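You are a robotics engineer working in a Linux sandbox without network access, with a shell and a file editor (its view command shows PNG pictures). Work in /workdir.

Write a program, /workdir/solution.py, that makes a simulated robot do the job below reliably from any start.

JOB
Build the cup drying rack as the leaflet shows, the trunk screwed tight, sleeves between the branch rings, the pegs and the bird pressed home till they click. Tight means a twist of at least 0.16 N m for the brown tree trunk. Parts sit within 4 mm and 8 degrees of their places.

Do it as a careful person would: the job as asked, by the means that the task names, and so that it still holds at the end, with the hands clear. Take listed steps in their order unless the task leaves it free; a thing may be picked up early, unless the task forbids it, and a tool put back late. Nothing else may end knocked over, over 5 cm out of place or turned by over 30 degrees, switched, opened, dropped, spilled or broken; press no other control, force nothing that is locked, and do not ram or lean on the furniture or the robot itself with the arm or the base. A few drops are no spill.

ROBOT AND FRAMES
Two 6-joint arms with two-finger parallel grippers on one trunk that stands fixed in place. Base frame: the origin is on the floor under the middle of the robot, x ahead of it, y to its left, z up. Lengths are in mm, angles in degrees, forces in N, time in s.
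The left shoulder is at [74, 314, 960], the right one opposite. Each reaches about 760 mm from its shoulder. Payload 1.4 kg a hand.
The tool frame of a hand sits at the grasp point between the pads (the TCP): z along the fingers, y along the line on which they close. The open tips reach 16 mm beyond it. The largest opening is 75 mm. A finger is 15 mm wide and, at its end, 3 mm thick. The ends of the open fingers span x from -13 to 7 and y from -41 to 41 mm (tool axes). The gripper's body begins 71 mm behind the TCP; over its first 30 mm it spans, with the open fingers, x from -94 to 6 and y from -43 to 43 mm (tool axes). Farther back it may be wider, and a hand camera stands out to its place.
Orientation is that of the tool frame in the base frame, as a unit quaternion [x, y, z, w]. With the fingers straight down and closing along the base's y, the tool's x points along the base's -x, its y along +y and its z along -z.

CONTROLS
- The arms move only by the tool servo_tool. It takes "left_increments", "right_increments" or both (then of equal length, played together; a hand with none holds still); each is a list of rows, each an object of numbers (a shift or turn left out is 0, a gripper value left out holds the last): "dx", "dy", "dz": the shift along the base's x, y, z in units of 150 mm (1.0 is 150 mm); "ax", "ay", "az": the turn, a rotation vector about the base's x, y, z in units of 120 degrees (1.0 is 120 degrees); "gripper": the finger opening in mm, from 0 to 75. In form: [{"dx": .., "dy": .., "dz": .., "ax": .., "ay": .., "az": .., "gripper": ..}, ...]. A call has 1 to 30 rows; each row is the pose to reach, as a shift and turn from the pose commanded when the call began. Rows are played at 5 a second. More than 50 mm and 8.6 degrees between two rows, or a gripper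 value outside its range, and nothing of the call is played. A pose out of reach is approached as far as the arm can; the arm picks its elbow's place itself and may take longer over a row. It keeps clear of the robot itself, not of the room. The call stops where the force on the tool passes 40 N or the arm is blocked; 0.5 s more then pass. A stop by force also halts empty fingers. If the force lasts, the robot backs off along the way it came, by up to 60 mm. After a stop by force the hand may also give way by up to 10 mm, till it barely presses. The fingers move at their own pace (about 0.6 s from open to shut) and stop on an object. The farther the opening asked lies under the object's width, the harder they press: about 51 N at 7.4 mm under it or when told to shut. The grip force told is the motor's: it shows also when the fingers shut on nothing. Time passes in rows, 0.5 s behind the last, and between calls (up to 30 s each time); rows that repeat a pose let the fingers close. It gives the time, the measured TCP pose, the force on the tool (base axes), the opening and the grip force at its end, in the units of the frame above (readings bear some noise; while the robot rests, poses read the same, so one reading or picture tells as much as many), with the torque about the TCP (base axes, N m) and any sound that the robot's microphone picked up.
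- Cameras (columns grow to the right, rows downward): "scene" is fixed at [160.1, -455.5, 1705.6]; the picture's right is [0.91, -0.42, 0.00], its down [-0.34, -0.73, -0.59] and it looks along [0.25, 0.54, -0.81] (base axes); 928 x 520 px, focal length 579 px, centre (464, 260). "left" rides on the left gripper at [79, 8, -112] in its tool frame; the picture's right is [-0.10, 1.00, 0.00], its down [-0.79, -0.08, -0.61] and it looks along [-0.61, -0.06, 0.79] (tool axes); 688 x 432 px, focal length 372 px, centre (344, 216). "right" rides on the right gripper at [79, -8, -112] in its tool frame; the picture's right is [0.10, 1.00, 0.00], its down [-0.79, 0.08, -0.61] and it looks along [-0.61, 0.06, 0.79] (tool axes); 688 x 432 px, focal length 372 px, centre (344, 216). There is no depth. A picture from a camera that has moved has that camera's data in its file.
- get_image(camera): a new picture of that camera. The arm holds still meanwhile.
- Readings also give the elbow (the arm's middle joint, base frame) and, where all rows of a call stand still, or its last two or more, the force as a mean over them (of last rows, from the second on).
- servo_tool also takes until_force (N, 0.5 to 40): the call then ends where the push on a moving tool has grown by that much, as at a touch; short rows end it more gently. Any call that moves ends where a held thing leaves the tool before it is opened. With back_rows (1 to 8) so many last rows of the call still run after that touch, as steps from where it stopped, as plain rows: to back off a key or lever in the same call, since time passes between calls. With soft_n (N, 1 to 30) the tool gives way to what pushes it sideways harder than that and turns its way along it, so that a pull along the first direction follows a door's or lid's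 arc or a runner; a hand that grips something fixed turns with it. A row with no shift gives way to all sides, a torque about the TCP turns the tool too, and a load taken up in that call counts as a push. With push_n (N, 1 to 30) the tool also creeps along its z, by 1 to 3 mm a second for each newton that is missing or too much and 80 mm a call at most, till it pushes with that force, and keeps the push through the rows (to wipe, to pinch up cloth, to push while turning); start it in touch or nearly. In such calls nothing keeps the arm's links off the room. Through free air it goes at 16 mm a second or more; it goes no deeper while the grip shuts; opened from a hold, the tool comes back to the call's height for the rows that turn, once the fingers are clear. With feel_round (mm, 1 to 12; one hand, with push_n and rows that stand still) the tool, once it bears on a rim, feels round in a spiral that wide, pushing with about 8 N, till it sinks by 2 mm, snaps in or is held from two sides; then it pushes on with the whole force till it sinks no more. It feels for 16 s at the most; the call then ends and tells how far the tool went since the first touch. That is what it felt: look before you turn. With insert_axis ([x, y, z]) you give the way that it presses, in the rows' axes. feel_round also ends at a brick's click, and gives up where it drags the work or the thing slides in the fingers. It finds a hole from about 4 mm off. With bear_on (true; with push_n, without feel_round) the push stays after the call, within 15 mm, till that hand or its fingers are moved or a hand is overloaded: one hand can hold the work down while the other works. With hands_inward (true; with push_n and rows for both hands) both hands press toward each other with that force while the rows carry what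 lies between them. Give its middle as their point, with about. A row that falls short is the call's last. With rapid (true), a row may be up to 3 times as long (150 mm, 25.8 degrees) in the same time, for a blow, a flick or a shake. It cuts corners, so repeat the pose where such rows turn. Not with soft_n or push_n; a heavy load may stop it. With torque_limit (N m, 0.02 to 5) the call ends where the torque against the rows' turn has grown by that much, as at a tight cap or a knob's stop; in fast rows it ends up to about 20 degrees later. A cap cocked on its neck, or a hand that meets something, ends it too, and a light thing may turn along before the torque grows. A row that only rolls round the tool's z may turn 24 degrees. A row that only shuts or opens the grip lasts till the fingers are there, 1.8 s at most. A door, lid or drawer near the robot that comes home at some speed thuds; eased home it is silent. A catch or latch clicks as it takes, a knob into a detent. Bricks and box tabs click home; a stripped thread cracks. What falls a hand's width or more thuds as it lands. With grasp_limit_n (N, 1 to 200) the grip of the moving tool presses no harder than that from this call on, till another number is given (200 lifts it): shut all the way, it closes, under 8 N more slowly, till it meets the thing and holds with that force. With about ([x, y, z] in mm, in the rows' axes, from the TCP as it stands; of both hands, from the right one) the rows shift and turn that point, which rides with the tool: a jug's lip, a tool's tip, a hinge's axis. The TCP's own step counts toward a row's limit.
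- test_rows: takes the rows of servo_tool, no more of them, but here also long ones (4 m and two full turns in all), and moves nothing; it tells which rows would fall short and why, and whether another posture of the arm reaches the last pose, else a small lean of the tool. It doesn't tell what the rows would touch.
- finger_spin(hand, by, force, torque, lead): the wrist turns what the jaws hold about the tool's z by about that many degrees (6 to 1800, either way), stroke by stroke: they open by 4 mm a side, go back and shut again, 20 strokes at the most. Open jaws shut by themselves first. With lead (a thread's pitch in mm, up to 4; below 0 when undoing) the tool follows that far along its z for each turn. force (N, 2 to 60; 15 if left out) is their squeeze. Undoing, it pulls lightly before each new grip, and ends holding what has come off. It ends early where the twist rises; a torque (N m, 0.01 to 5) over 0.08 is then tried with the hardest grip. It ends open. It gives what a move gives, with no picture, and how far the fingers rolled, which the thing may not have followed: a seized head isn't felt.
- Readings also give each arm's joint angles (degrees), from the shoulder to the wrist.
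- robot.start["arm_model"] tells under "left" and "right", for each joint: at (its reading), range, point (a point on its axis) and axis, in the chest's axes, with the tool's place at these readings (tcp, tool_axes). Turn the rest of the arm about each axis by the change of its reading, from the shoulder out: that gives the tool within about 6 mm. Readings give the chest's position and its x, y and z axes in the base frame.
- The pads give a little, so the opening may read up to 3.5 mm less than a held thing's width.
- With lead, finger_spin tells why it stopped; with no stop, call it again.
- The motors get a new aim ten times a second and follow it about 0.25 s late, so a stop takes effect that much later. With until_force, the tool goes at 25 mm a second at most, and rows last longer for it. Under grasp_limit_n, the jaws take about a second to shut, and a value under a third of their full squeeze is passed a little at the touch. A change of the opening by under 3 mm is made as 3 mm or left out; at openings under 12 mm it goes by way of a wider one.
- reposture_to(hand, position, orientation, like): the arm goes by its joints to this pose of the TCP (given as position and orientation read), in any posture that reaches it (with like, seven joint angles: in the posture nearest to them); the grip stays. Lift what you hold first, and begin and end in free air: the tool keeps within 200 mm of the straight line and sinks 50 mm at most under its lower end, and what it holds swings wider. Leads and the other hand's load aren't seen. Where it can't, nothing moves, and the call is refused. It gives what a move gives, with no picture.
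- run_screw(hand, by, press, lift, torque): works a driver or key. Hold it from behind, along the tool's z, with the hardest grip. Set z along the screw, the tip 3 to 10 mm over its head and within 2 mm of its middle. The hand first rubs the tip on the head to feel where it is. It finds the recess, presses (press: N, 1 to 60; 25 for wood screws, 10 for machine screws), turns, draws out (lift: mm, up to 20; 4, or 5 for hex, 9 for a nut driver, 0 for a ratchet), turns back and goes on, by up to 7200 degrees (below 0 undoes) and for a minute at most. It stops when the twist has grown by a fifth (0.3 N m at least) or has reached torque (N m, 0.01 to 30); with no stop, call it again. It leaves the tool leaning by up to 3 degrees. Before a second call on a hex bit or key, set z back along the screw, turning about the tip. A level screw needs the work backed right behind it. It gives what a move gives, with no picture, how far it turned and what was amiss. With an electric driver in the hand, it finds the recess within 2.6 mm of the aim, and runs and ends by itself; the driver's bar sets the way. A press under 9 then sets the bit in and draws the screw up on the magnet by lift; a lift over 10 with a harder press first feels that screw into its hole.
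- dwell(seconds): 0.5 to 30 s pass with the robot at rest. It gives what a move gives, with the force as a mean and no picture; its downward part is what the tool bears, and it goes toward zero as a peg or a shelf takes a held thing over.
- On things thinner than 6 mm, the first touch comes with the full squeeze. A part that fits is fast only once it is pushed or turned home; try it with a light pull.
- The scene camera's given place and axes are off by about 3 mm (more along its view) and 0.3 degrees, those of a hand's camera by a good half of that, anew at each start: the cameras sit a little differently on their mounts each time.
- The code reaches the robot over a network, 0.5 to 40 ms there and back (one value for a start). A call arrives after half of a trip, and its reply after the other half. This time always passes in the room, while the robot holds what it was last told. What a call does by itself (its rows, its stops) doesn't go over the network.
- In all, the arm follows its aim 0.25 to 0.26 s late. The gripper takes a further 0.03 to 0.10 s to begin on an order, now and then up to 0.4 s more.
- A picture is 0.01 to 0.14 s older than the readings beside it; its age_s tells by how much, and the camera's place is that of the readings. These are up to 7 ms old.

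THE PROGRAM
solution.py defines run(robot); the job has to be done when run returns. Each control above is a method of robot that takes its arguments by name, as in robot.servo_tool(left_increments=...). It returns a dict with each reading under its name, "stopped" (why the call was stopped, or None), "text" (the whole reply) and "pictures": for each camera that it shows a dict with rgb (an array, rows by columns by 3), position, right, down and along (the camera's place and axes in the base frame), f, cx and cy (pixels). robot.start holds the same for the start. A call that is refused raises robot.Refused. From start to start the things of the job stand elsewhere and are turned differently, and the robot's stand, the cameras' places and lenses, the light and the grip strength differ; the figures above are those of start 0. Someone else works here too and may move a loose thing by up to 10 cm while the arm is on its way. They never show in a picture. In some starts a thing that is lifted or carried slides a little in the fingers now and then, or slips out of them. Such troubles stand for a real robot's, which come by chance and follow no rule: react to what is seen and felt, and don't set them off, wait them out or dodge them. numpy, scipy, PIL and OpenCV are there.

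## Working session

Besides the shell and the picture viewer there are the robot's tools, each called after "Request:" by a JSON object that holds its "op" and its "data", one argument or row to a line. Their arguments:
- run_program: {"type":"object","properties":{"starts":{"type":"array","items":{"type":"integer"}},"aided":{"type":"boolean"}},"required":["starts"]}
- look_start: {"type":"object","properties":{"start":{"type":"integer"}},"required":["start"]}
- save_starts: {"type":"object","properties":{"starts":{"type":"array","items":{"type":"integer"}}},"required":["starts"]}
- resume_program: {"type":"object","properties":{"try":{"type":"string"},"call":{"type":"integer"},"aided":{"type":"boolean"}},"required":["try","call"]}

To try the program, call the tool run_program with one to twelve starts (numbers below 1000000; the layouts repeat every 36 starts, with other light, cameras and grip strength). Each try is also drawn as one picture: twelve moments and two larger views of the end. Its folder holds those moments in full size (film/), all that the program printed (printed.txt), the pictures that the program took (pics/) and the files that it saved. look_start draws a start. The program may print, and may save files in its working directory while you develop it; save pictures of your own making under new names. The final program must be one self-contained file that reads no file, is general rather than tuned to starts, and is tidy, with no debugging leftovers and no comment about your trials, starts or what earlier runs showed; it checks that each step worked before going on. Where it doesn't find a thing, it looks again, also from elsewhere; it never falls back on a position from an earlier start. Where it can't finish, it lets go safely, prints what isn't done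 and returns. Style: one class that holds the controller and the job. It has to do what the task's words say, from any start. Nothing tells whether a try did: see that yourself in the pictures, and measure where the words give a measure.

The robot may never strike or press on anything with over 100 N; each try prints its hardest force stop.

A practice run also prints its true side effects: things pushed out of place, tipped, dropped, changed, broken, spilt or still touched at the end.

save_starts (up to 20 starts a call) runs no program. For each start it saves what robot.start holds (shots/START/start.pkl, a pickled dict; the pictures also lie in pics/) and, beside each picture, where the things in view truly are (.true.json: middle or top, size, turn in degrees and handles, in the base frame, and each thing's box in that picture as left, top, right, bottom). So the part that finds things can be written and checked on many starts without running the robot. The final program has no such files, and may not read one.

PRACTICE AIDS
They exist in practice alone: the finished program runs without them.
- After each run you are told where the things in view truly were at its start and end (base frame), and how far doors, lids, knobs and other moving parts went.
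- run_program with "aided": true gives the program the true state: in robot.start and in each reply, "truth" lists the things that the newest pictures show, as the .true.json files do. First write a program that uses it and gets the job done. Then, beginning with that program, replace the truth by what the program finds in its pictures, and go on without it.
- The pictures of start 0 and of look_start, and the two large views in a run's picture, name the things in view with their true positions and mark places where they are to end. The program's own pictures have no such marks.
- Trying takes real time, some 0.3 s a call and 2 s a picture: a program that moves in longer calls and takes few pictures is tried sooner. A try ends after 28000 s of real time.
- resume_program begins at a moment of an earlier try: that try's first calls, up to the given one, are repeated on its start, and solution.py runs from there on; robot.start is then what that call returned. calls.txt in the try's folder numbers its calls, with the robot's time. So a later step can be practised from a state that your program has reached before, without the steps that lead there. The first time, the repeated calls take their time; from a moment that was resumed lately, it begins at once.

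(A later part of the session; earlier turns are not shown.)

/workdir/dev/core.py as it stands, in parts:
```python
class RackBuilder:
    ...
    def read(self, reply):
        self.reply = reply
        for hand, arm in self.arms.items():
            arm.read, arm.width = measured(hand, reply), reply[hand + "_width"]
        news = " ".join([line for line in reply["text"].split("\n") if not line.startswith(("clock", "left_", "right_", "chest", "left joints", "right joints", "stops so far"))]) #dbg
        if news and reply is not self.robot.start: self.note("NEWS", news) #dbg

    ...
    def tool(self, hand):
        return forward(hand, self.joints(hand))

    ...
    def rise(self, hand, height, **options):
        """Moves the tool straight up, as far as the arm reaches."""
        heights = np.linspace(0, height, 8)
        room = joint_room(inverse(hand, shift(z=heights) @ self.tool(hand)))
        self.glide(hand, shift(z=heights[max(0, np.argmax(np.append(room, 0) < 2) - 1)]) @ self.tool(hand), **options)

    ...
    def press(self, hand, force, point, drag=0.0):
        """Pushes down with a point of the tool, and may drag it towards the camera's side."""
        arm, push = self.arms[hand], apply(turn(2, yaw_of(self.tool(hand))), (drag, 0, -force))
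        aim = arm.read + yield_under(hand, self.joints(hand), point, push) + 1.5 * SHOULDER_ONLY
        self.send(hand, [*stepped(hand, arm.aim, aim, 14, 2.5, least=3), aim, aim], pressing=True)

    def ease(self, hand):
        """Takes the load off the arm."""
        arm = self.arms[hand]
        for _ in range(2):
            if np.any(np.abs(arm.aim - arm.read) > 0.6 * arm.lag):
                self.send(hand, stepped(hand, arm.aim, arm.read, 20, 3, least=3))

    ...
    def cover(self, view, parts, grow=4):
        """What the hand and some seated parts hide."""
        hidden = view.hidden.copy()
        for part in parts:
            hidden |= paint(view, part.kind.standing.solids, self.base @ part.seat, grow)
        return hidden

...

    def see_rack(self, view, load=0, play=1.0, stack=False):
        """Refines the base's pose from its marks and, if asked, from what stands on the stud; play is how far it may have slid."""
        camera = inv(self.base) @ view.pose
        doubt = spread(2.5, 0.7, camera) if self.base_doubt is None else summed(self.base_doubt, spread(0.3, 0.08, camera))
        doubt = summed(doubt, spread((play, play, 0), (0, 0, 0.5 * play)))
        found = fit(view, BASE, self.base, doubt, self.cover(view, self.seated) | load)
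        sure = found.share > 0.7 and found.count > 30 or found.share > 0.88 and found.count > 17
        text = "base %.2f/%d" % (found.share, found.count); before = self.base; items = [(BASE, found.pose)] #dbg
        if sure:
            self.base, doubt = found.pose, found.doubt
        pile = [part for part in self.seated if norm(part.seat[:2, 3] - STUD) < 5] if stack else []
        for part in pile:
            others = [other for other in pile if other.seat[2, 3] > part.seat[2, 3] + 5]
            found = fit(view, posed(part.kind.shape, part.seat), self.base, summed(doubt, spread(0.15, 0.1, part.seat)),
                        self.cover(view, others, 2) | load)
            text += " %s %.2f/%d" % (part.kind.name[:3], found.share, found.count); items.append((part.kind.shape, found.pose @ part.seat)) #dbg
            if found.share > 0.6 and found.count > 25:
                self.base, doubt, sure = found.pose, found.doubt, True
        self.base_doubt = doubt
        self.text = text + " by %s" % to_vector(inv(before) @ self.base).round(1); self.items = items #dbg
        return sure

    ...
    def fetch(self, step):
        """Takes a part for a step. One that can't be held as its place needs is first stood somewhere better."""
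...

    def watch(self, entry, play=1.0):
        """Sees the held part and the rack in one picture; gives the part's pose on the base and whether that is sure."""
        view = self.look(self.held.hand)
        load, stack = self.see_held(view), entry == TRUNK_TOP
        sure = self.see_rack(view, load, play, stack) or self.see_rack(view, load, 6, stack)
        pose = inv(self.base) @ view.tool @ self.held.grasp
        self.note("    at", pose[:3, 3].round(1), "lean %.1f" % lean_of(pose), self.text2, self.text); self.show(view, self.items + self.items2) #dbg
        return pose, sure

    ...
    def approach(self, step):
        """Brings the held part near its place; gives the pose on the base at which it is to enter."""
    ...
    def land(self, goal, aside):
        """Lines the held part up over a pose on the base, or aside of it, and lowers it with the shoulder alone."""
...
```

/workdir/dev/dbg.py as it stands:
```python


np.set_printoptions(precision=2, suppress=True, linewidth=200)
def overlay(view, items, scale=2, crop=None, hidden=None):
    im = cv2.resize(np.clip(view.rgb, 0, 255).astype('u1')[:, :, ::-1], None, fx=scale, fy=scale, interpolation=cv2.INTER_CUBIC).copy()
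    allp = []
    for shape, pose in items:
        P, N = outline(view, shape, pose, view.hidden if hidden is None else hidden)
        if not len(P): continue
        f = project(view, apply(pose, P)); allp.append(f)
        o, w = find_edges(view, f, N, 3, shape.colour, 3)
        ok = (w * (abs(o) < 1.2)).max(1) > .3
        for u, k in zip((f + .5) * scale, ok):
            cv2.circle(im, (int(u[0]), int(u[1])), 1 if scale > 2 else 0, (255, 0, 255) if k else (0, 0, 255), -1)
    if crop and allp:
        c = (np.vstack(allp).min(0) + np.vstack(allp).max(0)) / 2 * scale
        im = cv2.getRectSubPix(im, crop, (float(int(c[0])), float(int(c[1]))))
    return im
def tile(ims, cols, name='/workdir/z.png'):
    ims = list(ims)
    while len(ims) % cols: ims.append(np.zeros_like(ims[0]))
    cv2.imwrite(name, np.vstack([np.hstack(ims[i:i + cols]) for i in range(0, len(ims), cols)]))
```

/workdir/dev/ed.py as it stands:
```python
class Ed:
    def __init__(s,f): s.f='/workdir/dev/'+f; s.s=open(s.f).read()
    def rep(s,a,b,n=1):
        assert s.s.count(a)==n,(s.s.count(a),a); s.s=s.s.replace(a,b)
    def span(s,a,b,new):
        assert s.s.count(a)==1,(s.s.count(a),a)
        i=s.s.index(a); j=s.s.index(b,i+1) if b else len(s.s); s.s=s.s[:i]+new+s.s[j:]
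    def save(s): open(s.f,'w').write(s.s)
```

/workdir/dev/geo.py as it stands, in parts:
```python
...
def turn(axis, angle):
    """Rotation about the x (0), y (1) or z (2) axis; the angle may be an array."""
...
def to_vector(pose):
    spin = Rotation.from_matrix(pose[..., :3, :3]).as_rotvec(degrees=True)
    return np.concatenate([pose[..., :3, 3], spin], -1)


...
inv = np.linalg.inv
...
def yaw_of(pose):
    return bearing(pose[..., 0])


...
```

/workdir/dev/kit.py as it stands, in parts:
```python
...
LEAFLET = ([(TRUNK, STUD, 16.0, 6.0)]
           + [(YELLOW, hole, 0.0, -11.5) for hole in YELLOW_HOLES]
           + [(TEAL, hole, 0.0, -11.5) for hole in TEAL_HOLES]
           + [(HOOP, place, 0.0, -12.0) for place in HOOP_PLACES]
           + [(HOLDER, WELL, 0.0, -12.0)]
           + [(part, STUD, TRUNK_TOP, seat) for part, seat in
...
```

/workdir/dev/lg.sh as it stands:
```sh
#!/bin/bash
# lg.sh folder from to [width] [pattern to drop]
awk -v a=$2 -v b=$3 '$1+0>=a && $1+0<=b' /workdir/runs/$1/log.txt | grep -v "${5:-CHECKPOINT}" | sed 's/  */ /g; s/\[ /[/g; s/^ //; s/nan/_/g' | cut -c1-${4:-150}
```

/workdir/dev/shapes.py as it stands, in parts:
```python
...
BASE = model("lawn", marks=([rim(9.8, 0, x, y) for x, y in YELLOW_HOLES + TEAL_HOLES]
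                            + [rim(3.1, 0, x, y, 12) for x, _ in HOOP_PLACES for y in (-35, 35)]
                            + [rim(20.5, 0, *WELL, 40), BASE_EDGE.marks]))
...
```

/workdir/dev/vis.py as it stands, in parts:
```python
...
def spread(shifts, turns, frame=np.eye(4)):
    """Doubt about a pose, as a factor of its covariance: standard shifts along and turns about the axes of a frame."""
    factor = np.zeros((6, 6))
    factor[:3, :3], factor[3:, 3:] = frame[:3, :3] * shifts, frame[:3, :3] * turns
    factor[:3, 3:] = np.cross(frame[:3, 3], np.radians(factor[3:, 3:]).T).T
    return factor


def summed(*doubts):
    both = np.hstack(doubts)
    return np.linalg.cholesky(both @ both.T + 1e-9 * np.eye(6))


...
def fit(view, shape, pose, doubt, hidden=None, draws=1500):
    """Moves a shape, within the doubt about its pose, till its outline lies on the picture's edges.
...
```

```bash
cd /workdir; grep -h -B1 -A0 "SLID" runs/04[12]*/log.txt | grep SLID | sed 's/  */ /g; s/\[ /[/g; s/base.*//' | cut -c1-130 | head -100; dev/lg.sh 041_start57 615 660 170; dev/lg.sh 039_start52 640 665 170;  dev/lg.sh 039_start64 1020 1045 170
```

```text
 664 lifted held 0.72/50 w0.93 SLID by [0.1 0.2 0.7 -0.9 -4.4 0.3] sw 0.3
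 383 at [99.6 62.7 22.1] lean 2.0 held 0.71/80 w0.91 SLID by [0.8 0.2 -0.5 0.3 -2.3 0.1] sw 0.2 
 611 at [16.3 37.2 195.7] lean 8.4 held 0.69/48 w0.87 SLID by [3.2 0.7 -0.4 1.3 -7.7 0.4] sw 0.3 
 688 lifted held 0.77/61 w0.95 SLID by [4.8 1.9 -5.5 0.9 2.6 -1. ] sw -0.0
 731 lifted held 0.78/56 w0.89 SLID by [-0.8 4.4 -2.4 -2.6 0.3 -0.2] sw 0.0
 546 at [20.7 36.4 201.8] lean 4.7 held 0.62/46 w0.92 SLID by [7.3 3. -3.6 1.2 -4. 0.4] sw 0.4 
 717 at [14.7 35.7 162.8] lean 2.6 held 0.83/43 w0.94 SLID by [1.9 -0.6 -0.9 0.7 0.4 -0.8] sw 0.0 
 566 at [18.4 37.6 174.6] lean 4.9 held 0.62/46 w0.89 SLID by [3.3 1. -1.4 1.1 -5. 0.4] sw 0.4 
 638 lifted held 0.23/54 w0.83 SLID by [-0.6 -2.7 1.4 7.7 6.1 2.9] sw -0.1
 710 at [19.6 35.9 196.5] lean 5.1 held 0.48/35 w0.99 SLID by [8.8 2.8 -4.2 0.6 -5.1 0.5] sw 0.5 
 765 lifted held 0.77/55 w0.93 SLID by [3.5 0.2 -1.8 -0.1 -1.3 0.3] sw 0.5
 777 at [15.2 35.8 179.8] lean 1.8 held 0.79/55 w0.91 SLID by [1.7 0.3 -0.7 -0.2 -1.6 0.6] sw 0.5 
 815 lifted held 0.49/78 w0.98 SLID by [3.4 -0.1 0.8 -0.4 1.8 0.4] sw -0.2
 845 lifted held 0.23/12 w0.59 SLID by [5.8 6.7 9.9 8.3 -7. -0.5] sw 0.1
 388 lifted held 0.88/96 w0.98 SLID by [0.5 -0.3 3.7 -0.4 -0.5 0.8] sw -0.2
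 580 at [13.6 -47.1 24. ] lean 0.9 held 0.32/46 w0.89 SLID by [-0.9 0.8 -4.9 1.1 0.4 0. ] sw -0.1 
 679 at [14.8 36. 153. ] lean 2.8 held 0.36/88 w0.86 SLID by [-0.4 -0. 0.1 -0. -0.1 0. ] sw -0.7 
 704 at [16.4 36.2 155.3] lean 0.8 held 0.83/60 w0.95 SLID by [0.1 -0. -0. -0.3 -0.9 -0.3] sw 0.5 
 718 lifted held 0.65/104 w0.97 SLID by [-1.4 1.3 -0.4 2.9 3.7 7.5] sw -0.2
 529 at [-111.9 -2.1 -15. ] lean 1.3 held 0.79/86 w0.91 SLID by [-0.2 -2.7 -2.2 -2.4 0.1 0.1] sw -0.1 
 607 lifted held 0.71/49 w0.91 SLID by [0.9 -0.5 -1.3 0.7 1.3 0.2] sw -0.6
 658 lifted held 0.81/61 w0.97 SLID by [-0.6 0.8 1.8 -4.1 -2.4 0.3] sw 0.3
 668 at [15.8 36.3 158.8] lean 1.8 held 0.83/63 w0.93 SLID by [0.5 -1.5 -1.4 -1.3 0. -0.1] sw 0.5 
 682 lifted held 0.73/55 w0.88 SLID by [-4.1 0.9 0.7 0.4 -1. -0. ] sw -0.6
 684 at [19.6 36.9 199.1] lean 3.9 held 0.75/56 w0.95 SLID by [8.2 -0.1 -3.8 0.3 -3.6 -0.3] sw 0.6 
 671 lifted held 0.78/57 w0.93 SLID by [-4. -1.1 2.7 0.5 -2.7 0.1] sw -0.6
 677 at [18.4 36.3 171.6] lean 0.6 held 0.81/61 w0.97 SLID by [4.2 0.6 -2.6 0.1 -0.9 0.2] sw 0.6 
 719 lifted held 0.10/22 w0.85 SLID by [-1.1 -0.9 3.1 -1.7 14.7 6.2] sw 0.2
 753 lifted held 0.81/64 w0.94 SLID by [-2.6 3.6 2.4 -1.8 -0.7 -1. ] sw -0.7
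 755 at [16.8 34.2 198.2] lean 2.8 held 0.82/65 w0.97 SLID by [3. -5.4 -3.6 -2.1 -0.9 -0.3] sw 0.6 
 786 lifted held 0.14/23 w0.95 SLID by [6.4 -0.5 1.5 0.7 -2.3 1.2] sw -0.3
 594 lifted held 0.86/62 w0.97 SLID by [1.9 1.5 -2.6 2.2 -2.6 -0.1] sw 0.5
 680 lifted held 0.81/61 w1.00 SLID by [1.7 3.3 -1.7 2.5 -0.9 -0.2] sw 0.4
 735 lifted held 0.80/43 w0.92 SLID by [1.7 1.2 -4.8 1.1 6. -20.9] sw -0.1
 375 at [111.6 62.3 -4.2] lean 1.8 held 0.66/73 w0.84 SLID by [-2.6 -0.1 4.2 0.5 0.6 -0.3] sw -0.2 
 715 lifted held 0.89/47 w1.00 SLID by [0.3 2.2 -0.4 5.1 -0.5 13.7] sw 0.1
 59 at [-14.8 40.8 41.9] lean 7.9 held 0.82/108 w0.98 SLID by [13.7 3.5 -2.4 2. -8. 0.1] sw -0.2 
 421 at [72. 25. 17.4] lean 4.5 held 0.77/54 w0.93 SLID by [-2.4 0.2 0.8 -0.2 2.2 0.6] sw 0.0 
 577 at [58.7 100.2 29.9] lean 1.5 held 0.64/47 w0.97 SLID by [-3.1 -0.8 2.1 -0.1 1.4 -0.3] sw -0.3 
1182 lifted held 0.82/59 w0.99 SLID by [-0.4 0.8 1.5 -2.4 -4.5 0.2] sw 0.4
1238 lifted held 0.83/62 w0.95 SLID by [-0.3 2.6 1.2 -5.2 -1.9 -0.1] sw 0.4
 366 lifted held 0.68/69 w0.98 SLID by [4.3 0.2 -10.6 -0.9 -2. 0.6] sw 0.5
 721 at [17.5 36.6 198. ] lean 6.3 held 0.72/49 w0.93 SLID by [2.2 0.5 -0.1 1.3 -5.8 -0.1] sw 0.4 
 839 lifted held 0.72/51 w0.93 SLID by [-0.6 4.4 -2.8 -1.9 0.1 0.1] sw 0.1
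 587 at [19.2 37. 201.7] lean 4.4 held 0.68/51 w0.89 SLID by [5.4 2.3 -2.6 2. -3.6 -1.3] sw 0.3 
 724 at [16.9 36.1 177.2] lean 3.6 held 0.67/52 w0.88 SLID by [3.7 -0.4 -1.5 0.1 -4.5 -0.4] sw 0.4 
 750 lifted held 0.78/59 w0.93 SLID by [5.6 -1.6 -3.7 0.2 -1.5 -0.6] sw 0.5
 795 lifted held 0.52/81 w0.93 SLID by [-1.3 0.2 2.2 4.8 1.4 5.2] sw -0.2
 631 at [14.1 41.2 199. ] lean 2.4 held 0.85/63 w0.97 SLID by [2.1 1.7 -1.7 1.6 -1.7 0.1] sw 0.4 
 585 at [116.6 53.5 12.5] lean 2.6 held 0.73/83 w0.91 SLID by [-0.6 0. 0.4 -0.3 -0.8 0.1] sw -0.1 
 949 at [-112.6 -0.6 -5.2] lean 1.4 held 0.78/94 w0.94 SLID by [-0.2 -0.2 -0.9 0.6 0.1 -0.2] sw 0.1 
 976 lifted held 0.78/110 w0.89 SLID by [1.4 -2.3 -0.5 -0.4 -3.3 0.4] sw 0.7
1089 lifted held 0.77/55 w0.89 SLID by [-3.7 -1.8 1. -0. -2.4 1. ] sw -0.6
1095 at [19.5 36.1 178.2] lean 1.3 held 0.76/53 w0.96 SLID by [4.9 -0.1 -3.4 -0.3 -1.8 -0. ] sw 0.5 
 602 lifted held 0.41/107 w0.79 SLID by [-0.3 -1.9 0.7 2.3 2.8 3.1] sw -0.7
 705 at [15.8 35.1 195.5] lean 4.8 held 0.69/51 w0.95 SLID by [7.3 0.4 -3.1 0.3 -4.7 -0.4] sw 0.5 
 813 lifted held 0.43/64 w0.97 SLID by [4.6 0.3 1. 3.5 -5. -0.6] sw -0.3
 845 lifted held 0.71/34 w0.88 SLID by [1.8 1.5 -1.1 -1.3 3.2 26.9] sw -0.4
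 466 at [-34.3 -8.1 -8. ] lean 4.6 held 0.72/126 w0.88 SLID by [-2.7 -8.8 -6.2 -5. 1.6 -0.1] sw -1.0 
 534 at [-27. 0.3 -7.3] lean 3.6 held 0.74/93 w0.90 SLID by [2.5 0.3 -7.2 1.6 -2.1 0. ] sw 0.3 
 734 lifted held 0.80/57 w0.96 SLID by [-1.1 0.1 2.5 -1.7 -4.6 0.3] sw 0.5
 794 lifted held 0.76/56 w0.91 SLID by [-0.5 0.6 1.5 -4.2 -2.4 0.1] sw 0.4
 267 lifted held 0.87/48 w0.98 SLID by [3.4 -0.9 -3.2 0.3 -2.8 -0.4] sw 0.1
 644 at [-113.9 -6.4 -17.3] lean 1.8 held 0.82/92 w0.95 SLID by [-0.6 -4.8 -3.7 -2.2 0.3 0. ] sw -0.3 
 686 at [-110.1 0. 3.9] lean 3.0 held 0.79/148 w0.91 SLID by [0.7 2.1 -4.8 3.6 -0.8 -0.5] sw 0.3 
 588 at [113.3 15.8 10.2] lean 1.5 held 0.75/83 w0.93 SLID by [-0.6 -0.1 1. 0. -0.5 -0.4] sw 0.2 
 838 lifted held 0.28/69 w0.94 SLID by [-0.5 -0.5 1.9 5.5 -2.3 0.1] sw -0.4
 944 lifted held 0.19/42 w0.96 SLID by [-0.7 -1.4 1.8 9.7 0.3 0.1] sw -0.0
1019 at [13.6 36.3 197.6] lean 0.2 held 0.63/97 w0.92 SLID by [1.7 -0. -0.9 -0.2 -0.5 0. ] sw -0.5 
 739 at [19.9 33. 198.1] lean 2.4 held 0.73/60 w0.97 SLID by [-0. 6.1 -3. 2.9 -0.1 -0.3] sw 0.5 
 950 at [16.4 34. 181.1] lean 2.3 held 0.70/33 w0.91 SLID by [1.5 1.5 -0.8 -1.5 -1.6 17.2] sw 0.0 
 60 lifted held 0.88/116 w1.00 SLID by [0.3 -0.3 -3. 0.4 -2.2 -0.3] sw 0.2
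 78 at [21.2 36.6 3.4] lean 4.4 held 0.86/113 w0.96 SLID by [11.8 3.4 -1.2 1.7 -6.1 1.1] sw 0.1 
 325 at [69.8 61.9 -8.4] lean 2.1 held 0.73/38 w0.91 SLID by [-0.8 -0.1 2.3 0.4 -4.2 0.1] sw 0.2 
 390 at [112.6 -22.1 -7.8] lean 1.1 held 0.70/73 w0.85 SLID by [2.1 0.2 -0.8 0. -2.1 0.3] sw 0.3 
 658 at [16.3 38.6 201.5] lean 7.4 held 0.74/63 w0.95 SLID by [3.4 2.1 -1. 3.4 -5.2 -0. ] sw 0.5 
 694 at [19.4 35.3 160.6] lean 0.2 held 0.68/54 w0.94 SLID by [5. 3.2 -1.9 1.6 -3.2 -0.2] sw 0.5 
 802 lifted held 0.26/40 w0.93 SLID by [5.6 0. 3.6 3. -8.4 -1.6] sw -0.3
 651 lifted held 0.76/56 w0.93 SLID by [-0.1 0.4 0.7 -2.5 -4.9 -0.5] sw 0.5
 713 lifted held 0.78/57 w0.93 SLID by [-0.2 1.9 0.9 -4.9 -2.2 0.1] sw 0.5
 647 lifted held 0.74/48 w0.95 SLID by [0.5 0.4 0.5 -1. -5. 0. ] sw 0.4
 708 lifted held 0.79/58 w0.95 SLID by [0.3 0.4 0.9 -4.9 -2.9 -0. ] sw 0.3
 736 lifted held 0.34/55 w0.92 SLID by [4.1 0.6 0.8 0. -0.2 -1.6] sw -0.4
 765 lifted held 0.69/38 w0.86 SLID by [3.2 0.6 -6.5 -7.5 11.4 20.2] sw -0.4
617 at [12.9 -47.7 -12.8] lean 1.1 held 0.73/61 w0.73 by [-0.2 0. 0.1 0.1 0.1 0. ] sw 0.1 base 1.00/34 by [0.3 0.6 -0.5 0.1 0.1 -0. ]
617 IN holder attempt 0 bias [1.2 -0.1 -12.8] True
622 CHECK holder 0.66/126 [0.3 -0.5 5.4] lean 1.0 yaw -0.1 click False base 0.55/36 by [0. 0. 0. -0. -0. 0.]
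622 route 2 gap 15 tried 28
624 CHECK holder 0.85/104 [0.4 0.5 0.6] lean 0.4 yaw -0.1 click False base 1.00/83 by [-2.2 1.1 0.3 0. 0.2 0.4]
624 plan green ring [606. -141. 749.] worth 16.8 margin 9.2
624 take green ring [606. -141. 749.] tilt 30 z 21 [19. 65. 55. 36. 19. 36.]
626 seen 0.97/411 [-4.5 0.8 0.2 -0.8 0.1 -0.3]
629 grip 24.8 off [-3.2 2.2 -3.3 -0.3 -0.2 0. ] moved [-0.4 -0.1 0. ]
632 lifted held 0.96/289 by [-0.6 2. 0.5 -0.1 -0. -0.5] sw -0.3
632 enter margin 8.5 [49. 43. 52. 54. -0. -0.]
633 NEWS heard: thud stopped in row 6 (right hand): the held thing left the tool; the commanded pose is now the measured one
633 STOP lead [29.2 10.3 -30.7 15.7 -20.5 -37.2] [-3.1, -1.5, -1.3]
633 TROUBLE the right arm stopped short (stopped in row 6 (right hand): the held thing left the tool; the commanded pose is now the measured one)
636 search base 1.00 116 [429.12 71.58 767.23 0.34 0.45 49.14]
638 plan green ring [558. -158. 749.] worth 16.8 margin 9.2
638 take green ring [558. -158. 749.] tilt 30 z 21 [19. 52. 80. 24. 19. 36.]
640 seen 0.96/331 [0.8 -1.9 0.6 -0.7 0.3 -0.4]
643 grip 26.7 off [-1.4 0.3 -1.4 0. 0.1 -0. ] moved [-0.2 -0.1 0.3]
646 lifted held 0.96/262 by [-0.5 1.3 0.2 0.1 -0. 0.3] sw -0.3
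646 enter margin 8.2 [49. 44. 51. 55. 0. 0.]
648 at [16.4 39.7 195.3] lean 0.8 held 0.98/266 by [0. -0.1 -0. -0.1 -0.1 0.1] sw -0.6 base 0.92/23 tru 0.96/80 by [3.5 -1.9 3.7 0.3 -0.6 -0.5]
652 at [13.5 36.6 176.4] lean 0.8 held 0.98/269 by [-0. 0. -0.1 0.1 0. 0. ] sw -0.6 base 1.00/24 tru 1.00/97 by [-2.3 -1. 0.1 -0.2 0.1 -0.2]
653 lined up in 1 [-0.1 0.3 -0. ] from 0.9 [[0.1, -0.1, _]]
654 dropped [13.8 35.7 164.7]
657 at [14.6 35.9 153.2] lean 3.2 held 0.90/247 by [-0. -0.1 0.1 -0.2 0. -0.1] sw -0.6 base 1.00/35 tru 0.97/102 by [-1.3 -0.4 -0.8 -0.1 -0.1 -0. ]
657 IN green ring attempt 0 bias [-0.6 0. -18.8] True
659 lowered to [14.9 37.7 83.8] want 82.0 [6.1, 6.4, 0.7]
640 CHECK pink ring 0.77/208 [-0.1 0.1 1.3] lean 0.3 yaw -0.2 click False base 1.00/24 tru 0.00/0 gre 0.27/23 sle 1.00/13 ora 0.94/176 sle 0.00/0 by [3.2 -0.9 0.5 0. -0.1
640 plan bird [266. -413. 749.] worth 4.6 margin 0.4
640 take bird [266. -413. 749.] tilt 10 z 19 [-26. 14. 143. 27. -9. -114.]
642 seen 0.98/98 [-0.9 2.6 0.8 -0.3 0.6 -2.7]
645 grip 23.8 off [-0.4 0.8 0.5 -0.6 -0.3 0. ] moved [-0.9 3.8 0.7]
648 lifted held 0.62/40 w0.72 w0.59 w0.88 SLID by [-0.3 -1.8 4.5 -0.9 0.8 9.8] sw 0.0
653 set down [451.4 -391.9 761.3] [448.9 -390.6 749. ]
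655 take bird [451. -392. 749.] tilt 10 z 19 [-14. 42. 97. 32. 3. 15.]
657 seen 0.09/8 [0.7 -2.3 0.1 0. 0. -0.5]
658 NEWS heard: thud
660 tray 0.00 [264. 38. -7.]
662 tray 0.03 [258. -4. 1.]
664 tray 0.03 [255. -4. 2.]
1021 lined up in 2 [-0.5 -0.3 0.1] from 2.5 [[0.2, 0.2, _], [-0.1, _, _]]
1022 dropped [13.3 34. 170.7]
1025 at [2.8 32.2 151.5] lean 4.7 held 0.09/15 w0.23 w0.17 w0.25 w0.15 w0.24 w0.23 w0.23 by [-17.9 7.2 9.7 -0.3 0.1 -0.4] sw -0.1 base 0.59/26 tru 0.12/3 gre 0.10/22 sle 
1025 MISS pink ring 6
1030 at [14.4 38.3 179.4] lean 0.7 held 0.05/9 w0.16 w0.14 w0.15 w0.10 w0.19 w0.14 w0.16 by [-11.3 4.6 6.1 -0.3 0.2 0.1] sw 0.0 base 0.00/0 tru 1.00/15 gre 0.08/5 sle 0.0
1032 lined up in 2 [-0. -0.1 0.1] from 1.3 [[-0.0, 0.1, _], [_, -0.1, _]]
1033 dropped [14.9 37.9 172.3]
1036 TROUBLE the pink ring slipped out
1039 NEWS heard: thud, thud
1040 search base 1.00 138 [395.38 127.96 765.6 -0.02 0.22 52.01]
```

```bash
cd /workdir; for d in runs/042_start*; do grep -E -B1 "MISS|  IN .*attempt [1-9]" $d/log.txt | grep -v '^--' | sed 's/  */ /g; s/\[ /[/g' | awk -v d=${d##*start} '/ at \[/{match($0,/\[[^]]*\]/); p=substr($0,RSTART,RLENGTH); s=($0~/SLID/)?"S":""} /MISS/{printf "%s:%s %s %s %s%s | ", d,$1,$3,$(NF-1),p,s} / IN /{print "IN",p,s}'; done | cut -c1-420
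```

```text
39:447 teal 0 [109.1 25.3 -10.5] | IN [112.6 21.4 -6.5] 
39:538 hoop 0 [-31.4 -1. 1.1] | IN [-30.9 1. -5.7] 
39:852 sleeve 0 [13.5 35.5 171.1] | IN [15.9 36. 152.9] 
45:601 sleeve 0 [13.2 35.5 169.8] | 45:623 sleeve 1 [12.8 35.2 171.6] | IN [15.1 36.3 158.5] 
45:678 orange 0 [13.8 35.3 170.1] | IN [11.3 35.7 160.3] 
45:719 sleeve 0 [12.6 35.7 171.4] | 45:732 sleeve 1 [15.1 36. 170.3] | 45:761 sleeve 0 [14.7 35.2 170.9] | IN [15.4 36.6 155.6] 
46:493 hoop 0 [-57.8 1.9 -1.6] | IN [-58. 0.8 -11.9] 
47:359 teal 0 [107.7 -56.9 -9.6] | IN [113.3 -63.2 -5.8] 
47:594 teal 0 [110. 65.6 -8.7] | 47:616 teal 1 [111. 57.1 -3.8] | 47:628 teal 2 [113.7 54.7 1. ] | 47:638 teal 3 [112.7 55.4 0.6] | IN [111.9 58.2 -5.8] 
47:677 hoop 0 [-31.1 -0.4 -0.4] | 47:703 hoop 1 [-31. -0.6 0.1] | 47:715 hoop 2 [-31.7 -0.8 -0.2] | 47:724 hoop 3 [-31.5 0.9 0.4] | 47:735 hoop 4 [-31.3 0.1 -0. ] | 47:756 hoop 5 [-31.6 -2. -1.8] | 47:767 hoop 6 [-33.1 -0.7 1.3] | 47:777 hoop 7 [-29.9 -0.8 0.2] | 47:788 hoop 8 [-31.4 2.2 -1.6] | 47:803 hoop 9 [-31.6 -4.9 2.1] | 47:817 hoop 0 [-30.3 -0.3 -0.1] | IN [-30.7 -1.9 -9.3] 
47:928 hoop 0 [-112.7 -2.1 0.3] | 47:949 hoop 1 [-112.6 -0.6 -5.2]S | IN [-112.4 -2.3 -11.2] 
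47:1111 sleeve 0 [10.8 36.6 171.4] | 47:1124 sleeve 1 [12.3 36.8 171.7] | IN [15.5 36.2 160.7] 
50:291 yellow 0 [69.8 61.1 -1.8] | IN [69.9 61. -10.4] 
50:726 sleeve 0 [15. 35.1 170.6] | 50:739 sleeve 1 [14.4 35.5 171.3] | 50:750 sleeve 2 [13.4 35.4 172.4] | 50:776 sleeve 3 [12.8 36.7 172.1] | IN [16.6 35.7 156.5] 
52:434 hoop 0 [-31.2 0.6 0.7] | 52:450 hoop 1 [-30.2 -0.6 0.2] | 52:466 hoop 2 [-34.3 -8.1 -8. ]S | 52:485 hoop 3 [-31. 4.1 -1.1] | 52:501 hoop 4 [-30.8 6. -0.7] | 52:513 hoop 5 [-31.1 1.9 -0.6] | 52:523 hoop 6 [-31.8 0.4 0.3] | IN [-27. 0.3 -7.3] S
52:610 hoop 0 [-87. 2.5 -2.1] | IN [-85.5 -2.4 -13.6] 
53:282 yellow 0 [69.7 -59.4 -3.7] | IN [70.3 -60.4 -5.8] 
53:538 hoop 0 [-31.4 -1.1 0.5] | IN [-30.8 0.6 -5.9] 
53:644 hoop 0 [-113.9 -6.4 -17.3]S | 53:661 hoop 1 [-111.3 1. -1.3] | 53:672 hoop 2 [-112.7 0. -1.6] | 53:681 hoop 3 [-112.5 -1.7 0. ] | 53:697 hoop 4 [-112.7 4.2 -2.8] | IN [-112.7 -1.9 -10. ] 
57:391 teal 0 [111.1 -59. -4.8] | IN [113.3 -62.7 -6.4] 
57:594 teal 0 [111.8 22.3 -3.6] | IN [112.1 20.5 -10.6] 
57:910 sleeve 0 [12.3 34.4 170.7] | IN [13.5 35.8 151.9] 
57:984 sleeve 0 [14.2 35.1 170.7] | IN [14. 35.6 157.3] 
57:1031 pink 0 [10.7 34.9 173.2] | 57:1041 pink 1 [11.1 35.7 172.2] | 57:1050 pink 2 [13.4 35.7 171.6] | IN [15.8 36. 156. ] 
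58:200 yellow 0 [69.7 -62.1 -0.4] | IN [69.8 -58.6 -9.5] 
58:354 teal 0 [111.9 -21.2 0.6] | 58:364 teal 1 [111.8 -21.5 0.6] | IN [112.2 -21.2 -10.8] 
58:471 hoop 0 [-31.8 -0.8 0.8] | IN [-31.3 1. -8.8] 
58:680 sleeve 0 [14.1 34.9 170.2] | IN [13.7 35.9 153.6] 
58:752 sleeve 0 [14.5 35.3 170.9] | 58:769 sleeve 1 [14.2 35.3 171.6] | 58:782 sleeve 2 [13.2 35.5 172.3] | 58:793 sleeve 3 [13.8 35.9 171.5] | 58:809 sleeve 4 [11.1 35.8 172.6] | IN [17. 35.1 162. ] 
58:898 bird 0 [14.9 38.2 171.3] | 58:917 bird 1 [18.4 39.9 161.6] | 58:933 bird 2 [16.5 36.4 176.5] | 58:945 bird 3 [13.8 39.5 170.8] | IN [16.1 37.8 162.8] 
68:78 trunk 0 [21.2 36.6 3.4]S | 68:538 hoop 0 [-85.5 -2. 0.5] | IN [-84.1 2.8 -6.9] 
68:694 sleeve 0 [19.4 35.3 160.6]S | IN [11.6 36.2 160.1] 
69:248 yellow 0 [69.3 19. 1.2] | IN [70.1 20.3 -5.9] 
69:360 teal 0 [111.5 -21.1 1.3] | IN [110.9 -18.9 -5.6] 
69:400 teal 0 [112.5 18.7 1.3] | IN [111.4 20.2 -5.7] 
69:470 hoop 0 [-32.3 -0.7 0.7] | IN [-30.5 1.6 -11.1] 
70:314 teal 0 [112. -64.3 -0.2] | IN [111.8 -59.8 -5.8] 
70:382 teal 0 [112.2 18.5 0.8] | IN [111.8 20.1 -5.7] 
```

```bash
cd /workdir; dev/lg.sh 042_start47 655 835 120 "lined\|dropped\|MISS"; python3 - <<'E'
import pickle,numpy as np
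T=pickle.load(open('/workdir/runs/042_start47/truth.pkl','rb'))
for n,t in T:
    if 660<n<835:
        b=[x for x in t if 'base' in x['name']]; h=[x for x in t if 'hoop' in x['name']]
        if not b: continue
        b=b[0]; a=np.radians(b['yaw']); R=np.array([[np.cos(a),np.sin(a)],[-np.sin(a),np.cos(a)]])
        for x in h:
            p=R@(np.array(x['centre'][:2])-b['centre'][:2])
            if abs(p[0]+31)<15 and abs(p[1])<20: print(n,p.round(1),x['centre'][2],round(x['yaw']-b['yaw'],1),x.get('tilt'),end=' | ')
print(T[100][1][0])
E
```

```text
657 seen 0.62/145 [5. 0.5 -0.7 0. -1.1 1.5]
661 grip 11.1 off [0.5 -1. 0.3 -0.1 -0.1 0.2] moved [0.1 0.2 0.2]
664 lifted held 0.81/144 w0.81 by [0.9 1.4 -2.1 1.1 0.4 0.3] sw -0.8
664 enter margin 11.0 [-41. 48. 69. 56. 0. 8.]
664 route 4 lack -1 gap 40 [23. 14.] tried 30
667 at [-31.4 -2. 28. ] lean 0.8 held 0.77/135 by [0.4 -0.8 1.6 -0.9 0. 0.4] sw -0.2 base 1.00/212 by [0.2 0.7 -0.2 -0.2
671 at [-30.1 -6.1 9. ] lean 1.6 held 0.77/135 by [-0.1 -0.2 -0.7 -0.4 -0.1 -0.2] sw -0.2 base 0.98/206 by [-0.4 0.7 0.8
677 at [-31.1 -0.4 -0.4] lean 0.6 held 0.81/144 by [0.2 -0.2 -0.3 -0.1 -0.3 -0. ] sw -0.4 base 0.97/194 by [-0.1 0.1 -0.
682 at [-28. -6.1 7.3] lean 1.4 held 0.81/141 by [0.1 -0.2 -0.5 -0.2 -0. 0. ] sw -0.3 base 0.97/207 by [-1.4 -0.2 0.5 -0
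692 at [-31.2 -3.1 8.2] lean 0.3 held 0.77/138 by [0.1 0.2 0.5 0.5 0. 0. ] sw -0.3 base 0.96/198 by [0.3 0.3 -0.1 0.1 -0
703 at [-31. -0.6 0.1] lean 0.4 held 0.80/142 by [0. -0.4 -1.1 -0.2 -0.1 -0.1] sw -0.3 base 0.96/190 by [0.1 -0.2 -1.2 0
708 at [-30.2 -0.3 5.9] lean 0.4 held 0.79/137 by [0.1 0.1 0.8 0.2 0.1 0.2] sw -0.3 base 0.97/198 by [-0.8 -0.4 0.5 -0.1
715 at [-31.7 -0.8 -0.2] lean 0.2 held 0.79/136 by [0.1 -0.6 -1.4 -0.2 -0.3 -0.1] sw -0.4 base 0.96/187 by [1.3 0.1 -1.9
720 at [-30.8 -3.3 8.7] lean 0.6 held 0.78/139 by [-0. -0.3 -0.1 -0.1 0.1 0.1] sw -0.2 base 0.96/198 by [0.2 -0.5 -0. -0
724 at [-31.5 0.9 0.4] lean 0.6 held 0.77/134 by [0.1 0. -0.8 0.1 -0.2 -0.1] sw -0.4 base 0.97/190 by [0.9 0.5 -1.7 0.3 
729 at [-30.9 -1.9 13.1] lean 1.2 held 0.76/136 by [-0.1 -0.2 0.5 -0.2 0.2 0.1] sw -0.2 base 0.97/209 by [0.4 0.3 -0.9 0
735 at [-31.3 0.1 -0. ] lean 0.5 held 0.81/143 by [0.1 -0.1 -0.8 0.3 -0.3 -0.1] sw -0.4 base 0.97/188 by [0.7 0.3 -1. 0.
740 at [-32.3 -6.1 5.1] lean 1.0 held 0.79/139 by [0.1 -0.1 -0.1 -0.2 0. 0.2] sw -0.3 base 0.99/207 by [1.1 0.5 -0.1 -0.
749 at [-30.2 -3. 5.5] lean 0.4 held 0.75/132 by [0. 0.2 0.8 0.3 0.1 0.1] sw -0.4 base 0.98/202 by [0.1 0.3 0.1 0. -0. 0
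756 at [-31.6 -2. -1.8] lean 0.8 held 0.75/120 by [-1.1 -0.2 -1. 0.1 1. -0.4] sw -0.1 base 0.96/196 by [-0.3 0.3 -1.1 0.
761 at [-28.5 -4.3 7.6] lean 1.7 held 0.79/139 by [0.9 -1.4 -2.2 -0.4 -1. 0.2] sw -0.3 base 0.96/208 by [-2.2 -0.6 0.4 -
763 at [-32.1 -3.4 7.8] lean 1.2 held 0.78/139 by [0.1 -0.9 -1.7 0.1 -0.1 0.2] sw -0.3 base 0.95/199 by [-0.2 0. -0.2 0.
767 at [-33.1 -0.7 1.3] lean 0.3 held 0.76/134 by [-0.2 -0.9 -2.3 0.1 -0. -0.2] sw -0.4 base 0.93/183 by [2.5 0.5 -1.1 -
772 at [-32.2 -3.7 8.2] lean 0.8 held 0.73/131 by [0.1 -0.2 -0.1 -0.1 0. 0.1] sw -0.4 base 0.98/209 by [2.7 0.3 0.1 0.1 
777 at [-29.9 -0.8 0.2] lean 0.5 held 0.78/138 by [-0.2 -0.6 -1.2 0.1 0. -0.1] sw -0.4 base 0.95/204 by [-0.7 0.3 -1.2 0
782 at [-31.1 -0.8 9.9] lean 0.8 held 0.77/135 by [-0. 0. 0.8 -0.2 0.2 0.2] sw -0.4 base 0.97/209 by [-0.3 0.3 -0.1 0.1 
788 at [-31.4 2.2 -1.6] lean 0.7 held 0.78/138 by [-0.2 -0.4 -3.4 0.5 -0.2 -0.5] sw -0.3 base 0.97/195 by [-0.1 -0.1 -1.
793 at [-30.9 -5.1 12.3] lean 0.2 held 0.81/147 by [0.1 0.7 0.2 0.6 0.1 0.2] sw -0.3 base 0.98/207 by [-0.6 -0.5 -0. -0.
803 at [-31.6 -4.9 2.1] lean 0.7 held 0.75/133 by [-0. -2.7 -2. -1.1 -0. 0.2] sw -0.4 base 0.94/194 by [0.7 0.4 -1.1 -0.
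804 TROUBLE the hoop would not go in
804 CHECKPOINT trouble t=1250
807 search base 1.00 181 [430.57 38.31 766.03 0.1 -0.37 42.36]
807 gap 14.5
807 base off [-6.57 -0.31 0. ] 6.201432282290114
807 enter margin 9.6 [-40. 51. 65. 59. 1. 9.]
809 at [-25.1 1.7 22.5] lean 1.6 held 0.73/129 by [-1. 0. 0.5 0.4 0.9 -0.4] sw -0.2 base 0.92/210 by [-7.8 -0.5 0.3 -0.2
813 at [-30.3 -3.7 7.6] lean 0.5 held 0.78/139 by [-0.1 -0. -0.7 -0. 0.1 -0. ] sw -0.2 base 0.98/208 by [0.1 1.4 0.2 0. 
817 at [-30.3 -0.3 -0.1] lean 0.7 held 0.80/144 by [0.9 -0.1 -0.2 -0.1 -0.9 0.3] sw -0.3 base 0.99/197 by [1.5 0.2 -1.1 
822 at [-30.1 -1.7 7.2] lean 0.6 held 0.79/138 by [-0. 1.5 1.1 0.8 0.1 -0.1] sw -0.4 base 0.97/196 by [0.2 -0.3 0.9 -0.2
828 at [-31.6 -2.4 -2. ] lean 0.6 held 0.77/110 by [-0.9 -1.7 -1.1 -0.9 1. -0.1] sw 0.2 base 0.95/197 by [0.3 0.4 -1.7 0
830 at [-30.7 -1.9 -9.3] lean 0.3 held 0.86/90 by [0.7 0.3 2.3 -0.1 -0.5 0.4] sw 0.1 base 0.97/178 by [0.2 0.9 -0.1 -0.1
830 IN hoop attempt 1 bias [-1.9 -0.3 -9.3] True
835 CHECK hoop 0.94/220 [0.2 0.4 0.5] lean 0.2 yaw -0.5 click False base 0.99/192 by [1.6 -1.5 2. -0.2 -0.1 0.4]
835 CHECKPOINT step 10 t=1290
835 plan hoop [439. 375. 749.] worth 15.9 margin 4.1
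835 take hoop [439. 375. 749.] tilt 10 z 64 [11. 34. 99. 38. 2. 9.]
835 route 4 lack -4 gap 40 [10. 18.] tried 35
667 [-32.    0.7] 827.0 -181.0 1 | 671 [-31.   -2.7] 809.0 -181.0 1 | 677 [-32.1   2.2] 801.0 -181.0 0 | 682 [-28.8  -3.2] 808.0 -181.0 1 | 692 [-31.9  -0.7] 807.0 -181.0 1 | 703 [-31.4   1.5] 801.0 -181.0 1 | 708 [-30.7   2.3] 805.0 -181.0 0 | 715 [-32.1   2.2] 800.0 -181.0 1 | 720 [-31.9  -0.7] 808.0 -181.0 1 | 724 [-32.1   2.2] 801.0 -181.0 1 | 729 [-32.    0.7] 813.0 -181.0 1 | 735 [-32.1   2.2] 800.0 -181.0 0 | 740 [-33.   -3.6] 805.0 -181.0 1 | 749 [-30.5  -0.5] 805.0 -181.0 1 | 756 [-31.2   0.1] 799.0 -181.0 0 | 761 [-29.7  -1.2] 806.0 -180.0 2 | 763 [-32.5  -1.4] 806.0 -181.0 1 | 767 [-33.4   0.6] 800.0 -181.0 1 | 772 [-32.5  -1.4] 807.0 -181.0 1 | 777 [-30.    1.6] 800.0 -181.0 0 | 782 [-31.4   1.5] 809.0 -181.0 1 | 788 [-31.6   4.3] 801.0 -181.0 1 | 793 [-31.5  -4.9] 810.0 -180.0 2 | 803 [-31.6  -3.5] 800.0 -181.0 1 | 809 [-24.4   3.5] 822.0 -180.0 1 | 813 [-30.5  -0.5] 808.0 -180.0 1 | 817 [-30.7   2.3] 800.0 -181.0 0 | 822 [-30.5  -0.5] 806.0 -181.0 1 | 828 [-31.2   0.1] 799.0 -181.0 0 | 830 [-31.2   0.1] 788.0 -181.0 0 | {'name': 'green rack base', 'centre': [430.0, 24.0, 763.0], 'size': [266.0, 176.0, 36.0], 'yaw': 40.0, 'tilt': 0, 'foot_top_z': [745.0, 781.0]}
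```

```bash
cd /workdir; grep -l feel_round dev/*.py; grep -h feel_round runs/*/calls.txt | wc -l; for f in $(grep -l feel_round runs/*/calls.txt); do echo $f $(grep -c feel_round $f); done; grep -h -i -E "felt|feel" runs/0[01]*/printed.txt runs/0[012]*/log.txt 2>/dev/null | cut -c1-260 | head -20
```

```text
dev/e21.py
dev/e8.py
0
  both felt share 0.89 0.98 slid [-0.32  0.05  0.35 -0.09 -0.26  0.07] sd [0.42 0.18 0.47] in base [74.77 57.33 -0.36] lean 2.8 F [0.5, 0.0, 10.4] w 10.5
```

```bash
cd /workdir; cat dev/e21.py; grep -n -B3 -A6 feel_round dev/e8.py; tail -5 runs/042_start47/calls.txt | cut -c1-200; grep -l "felt" runs/*/printed.txt runs/*/log.txt
```

```text
def exp(B):
    B.prepare()
    step = LEAFLET[13]; sort, place, entry, seat = step; h = sort.hand
    B.fetch(step); goal = B.approach(step); foot = B.held.grasp[:3, 3]
    def at(): return (inv(B.base) @ B.tool(h) @ B.held.grasp)[:3, 3] - (*place, 0)
    for aside in ((0, 0), (0, 1.5), (-2, -1.5), (2, 0), (-3, 2.5)):
        for name, seq in (('old', ((3, 3, 0), (4, 0, 0), (6, 0, 0))), ('d4s', ((2.5, 4, 2.5), (5, 2, 2.5), (6, 0, 0))), ('d3s', ((2, 3, 2), (4, 2, 2), (6, 0, 0))), ('feel', None)):
            B.land(goal, aside); out = [at()]; b0 = B.base
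            if seq:
                for f, d, s in seq:
                    B.press(h, f, foot, d, s); out.append(at())
            else:
                B.ease(h)
                B.read(B.robot.servo_tool(**{h + '_increments': [{}] * 5}, push_n=8, feel_round=4, insert_axis=[0, 0, -1])); out.append(at())
                B.arms[h].aim = B.arms[h].read.copy(); B.arms[h].synced[:] = False
            B.note('RES', name, aside, *[o.round(1) for o in out])
            B.ease(h); B.rise(h, 18, pace=5); B.base_doubt = None; B.watch(entry, 4); B.note('  base moved', to_vector(inv(b0) @ B.base).round(1))
21-    B.glide(h,at(hole+[1.5,-1.5,0],15,-30),hold=2); G=B.both(h,S,G,spread(.3,.3,(0,0,47)),tag='15')
22-    B.glide(h,at(hole+[1.5,-1.5,0],3,-30),pace=5,hold=2); G=B.both(h,S,G,spread(.3,.3,(0,0,47)),tag='3')
23-    z=-(B.base[:3,2]); z=(forward(h,arm.read)@inv(B.tool(h)))[:3,:3]@z
24:    B.send(h,[arm.aim]*5,push_n=20,feel_round=4,insert_axis=list(map(float,z))); G=B.both(h,S,G,spread(1,1,(0,0,47)),tag='felt')
25-    print(B.reply['text'])
26-    save('a',B.ims,4)
1206 1881.1 s servo_tool
1207 1883.0 s servo_tool
1208 1883.0 s get_image
1209 1889.0 s servo_tool
1210 1889.0 s get_image
runs/011_start4/printed.txt
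```

```bash
cd /workdir/dev; cp core.py core_042.py; cat ex.sh; grep CHECKPOINT ../runs/042_start50/log.txt | tr '\n' ' ' | sed 's/CHECKPOINT//g; s/  */ /g'; python3 - <<'E'
exec(open('ed.py').read())
e=Ed('core.py')
e.rep('''    def see_rack(self, view, load=0, play=1.0, stack=False):
        """Refines the base's pose from its marks and, if asked, from what stands on the stud; play is how far it may have slid."""
''','''    def see_rack(self, view, load=0, play=1.0, stack=False, pressed=False):
        """Refines the base's pose from its marks and, if asked, from what stands on the stud.

        play is how far it may have slid. An arm that presses on it bends, and is not quite where it is read.
        """
''')
e.rep('''        found = fit(view, BASE, self.base, doubt, self.cover(view, self.seated) | load)
''','''        if pressed:
            doubt = summed(doubt, spread((2, 2, 3), (0.4, 0.4, 0.8), inv(self.base) @ view.tool @ self.held.grasp), spread(0.5, 0.3, camera))
        found = fit(view, BASE, self.base, doubt, self.cover(view, self.seated) | load, 3000 if pressed else 1500)
''')
e.rep('''    def watch(self, entry, play=1.0):''','''    def watch(self, entry, play=1.0, pressed=False):''')
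e.rep('''self.see_rack(view, load, play, stack) or self.see_rack(view, load, 6, stack)''','''self.see_rack(view, load, play, stack, pressed) or self.see_rack(view, load, 6, stack, pressed)''')
e.save()
E
cat > e23.py <<'E'
def exp(B):
    step = LEAFLET[len(B.seated)]; sort, place, entry, seat = step; h = sort.hand
    B.fetch(step); goal = B.approach(step)
    def at():
        p = inv(B.base) @ B.tool(h)
        return turn(2, -yaw_of(p))[:3, :3] @ ((p @ B.held.grasp)[:3, 3] - (*place, entry))
    for name, aside in (('sweep2', (-3, 0)), ('sweep2', (-5, 0.8)), ('sweep3', (-3, -0.8)), ('back2', (4, 0)), ('feel', (-2, 1)), ('feel', (3, 0)), ('sweep2', (-3, 3)), ('sweep3', (-5, 0)), ('sweep1', (-4, 0)), ('back1', (5, 0))):
        B.land(goal, aside); foot = B.held.grasp[:3, 3]; b0 = B.base; out = [at().round(1)]; g0 = B.held.grasp
        if name == 'feel':
            B.ease(h)
            B.read(B.robot.servo_tool(**{h + '_increments': [{}] * 5}, push_n=8, feel_round=4, insert_axis=[0, 0, -1])); out.append(at().round(1))
            B.arms[h].aim = B.arms[h].read.copy(); B.arms[h].synced[:] = False
        else:
            f, s = float(name[-1]), (1 if name[0] == 's' else -1)
            B.press(h, f, foot); first = last = at(); out.append(last.round(1)); drag = 0.8
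            for k in range(16):
                B.press(h, f, foot, s * drag); now = at(); out.append((round(drag, 1), *now[[0, 2]].round(1).tolist()))
                if abs(now[0] - last[0]) < 0.8: drag += 0.3
                last = now
                if now[2] < first[2] - 3 or abs(now[0] - first[0]) > 11 or drag > 4: break
            B.press(h, 6, foot); out.append(at().round(1))
        B.note('RES', name, aside, *out)
        B.watch(entry, 2, True); B.note('  RES now', at().round(1), 'slid', to_vector(inv(g0) @ B.held.grasp).round(1))
        B.base, B.base_doubt = b0, None
        B.ease(h); B.rise(h, 20, pace=5); B.watch(entry, 4); B.note('  RES base moved', to_vector(inv(b0) @ B.base).round(1))
E
```

```text
#!/bin/bash
# ex.sh file folder call : experiment on a restored state
cd /workdir; cat dev/geo.py dev/shapes.py dev/vis.py dev/kit.py dev/core.py dev/dbg.py dev/harness.py $1 > solution.py
echo "
def run(robot):
    B = restore(robot, '$2', $3); guarded(B, lambda: exp(B))" >> solution.py
python3 -c "exec(open('/workdir/solution.py').read())"
 35 surveyed t=188 48 step 0 t=208 88 step 1 t=256 186 step 1 t=426 220 step 2 t=474 244 step 3 t=510 269 step 4 t=546 309 step 5 t=601 334 trouble t=638 357 step 6 t=675 388 step 7 t=719 422 step 8 t=766 450 step 9 t=812 476 step 10 t=848 505 step 11 t=895 533 step 12 t=934 560 step 13 t=970 593 step 14 t=1020 619 step 15 t=1060 647 step 16 t=1106 680 step 17 t=1155 691 trouble t=1183 802 step 18 t=1335 834 step 19 t=1385 867 end t=1446 
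```

```bash
cd /workdir; dev/ex.sh dev/e23.py 042_start50 422
```

```text
(no output)
```

Request:
{"op": "resume_program", "data": {
  "try": "042_start50",
  "call": 422,
  "aided": true
}}

```text
start 50: the program ran to its end; ended at 1002 s after 152 calls; force stops 0; side effects: dryer tall is still touched; picture: runs/044_start50/film.png
truly, at the start (base frame, mm): green rack base middle [459.0, 124.0, 763.0], turned 105.0 degrees; white plate hoop middle [406.0, 460.0, 784.0], turned -90.0 degrees; white plate hoop middle [406.0, 420.0, 784.0], turned -90.0 degrees; white plate hoop middle [406.0, 380.0, 784.0], turned -90.0 degrees; white plate hoop middle [406.0, 340.0, 784.0], turned -90.0 degrees; blue spoon holder middle [367.0, -96.0, 775.0], turned 89.0 degrees; large green branch ring middle [562.0, -115.0, 762.0], turned 89.0 degrees; brown trunk sleeve middle [412.0, -202.0, 759.0], turned 89.0 degrees; medium orange branch ring middle [460.0, -108.0, 762.0], turned 89.0 degrees; brown trunk sleeve middle [411.0, -257.0, 759.0], turned 89.0 degrees; small pink branch ring middle [477.0, -209.0, 762.0], turned -144.0 degrees; short yellow peg middle [526.0, 475.0, 780.0], turned 90.0 degrees; short yellow peg middle [526.0, 425.0, 780.0], turned 90.0 degrees; short yellow peg middle [526.0, 375.0, 780.0], turned 90.0 degrees; short yellow peg middle [526.0, 325.0, 780.0], turned 90.0 degrees; tall teal peg middle [576.0, 475.0, 803.0], turned 90.0 degrees
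truly, at the end (base frame, mm): green rack base middle [405.0, 117.0, 777.0], turned 59.0 degrees; white plate hoop middle [406.0, 460.0, 784.0], turned -90.0 degrees; white plate hoop middle [406.0, 420.0, 784.0], turned -90.0 degrees; white plate hoop middle [406.0, 380.0, 784.0], turned -90.0 degrees; white plate hoop middle [406.0, 340.0, 784.0], turned -90.0 degrees; large green branch ring middle [561.0, -115.0, 762.0], turned 89.0 degrees; brown trunk sleeve middle [412.0, -202.0, 759.0], turned 89.0 degrees; medium orange branch ring middle [460.0, -108.0, 762.0], turned 89.0 degrees; brown trunk sleeve middle [411.0, -257.0, 759.0], turned 89.0 degrees; small pink branch ring middle [477.0, -209.0, 762.0], turned -144.0 degrees; short yellow peg middle [388.0, 205.0, 807.0], turned 64.0 degrees; short yellow peg middle [457.0, 164.0, 805.0], turned 60.0 degrees; short yellow peg middle [491.0, 144.0, 804.0], turned 61.0 degrees; short yellow peg middle [423.0, 185.0, 806.0], turned 44.0 degrees; tall teal peg middle [411.0, 242.0, 836.0], turned 60.0 degrees; tall teal peg middle [512.0, 177.0, 831.0], turned 64.0 degrees
CRASH 574 RuntimeError('the base was lost from sight')
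seated 8 calls 574 real 885
```

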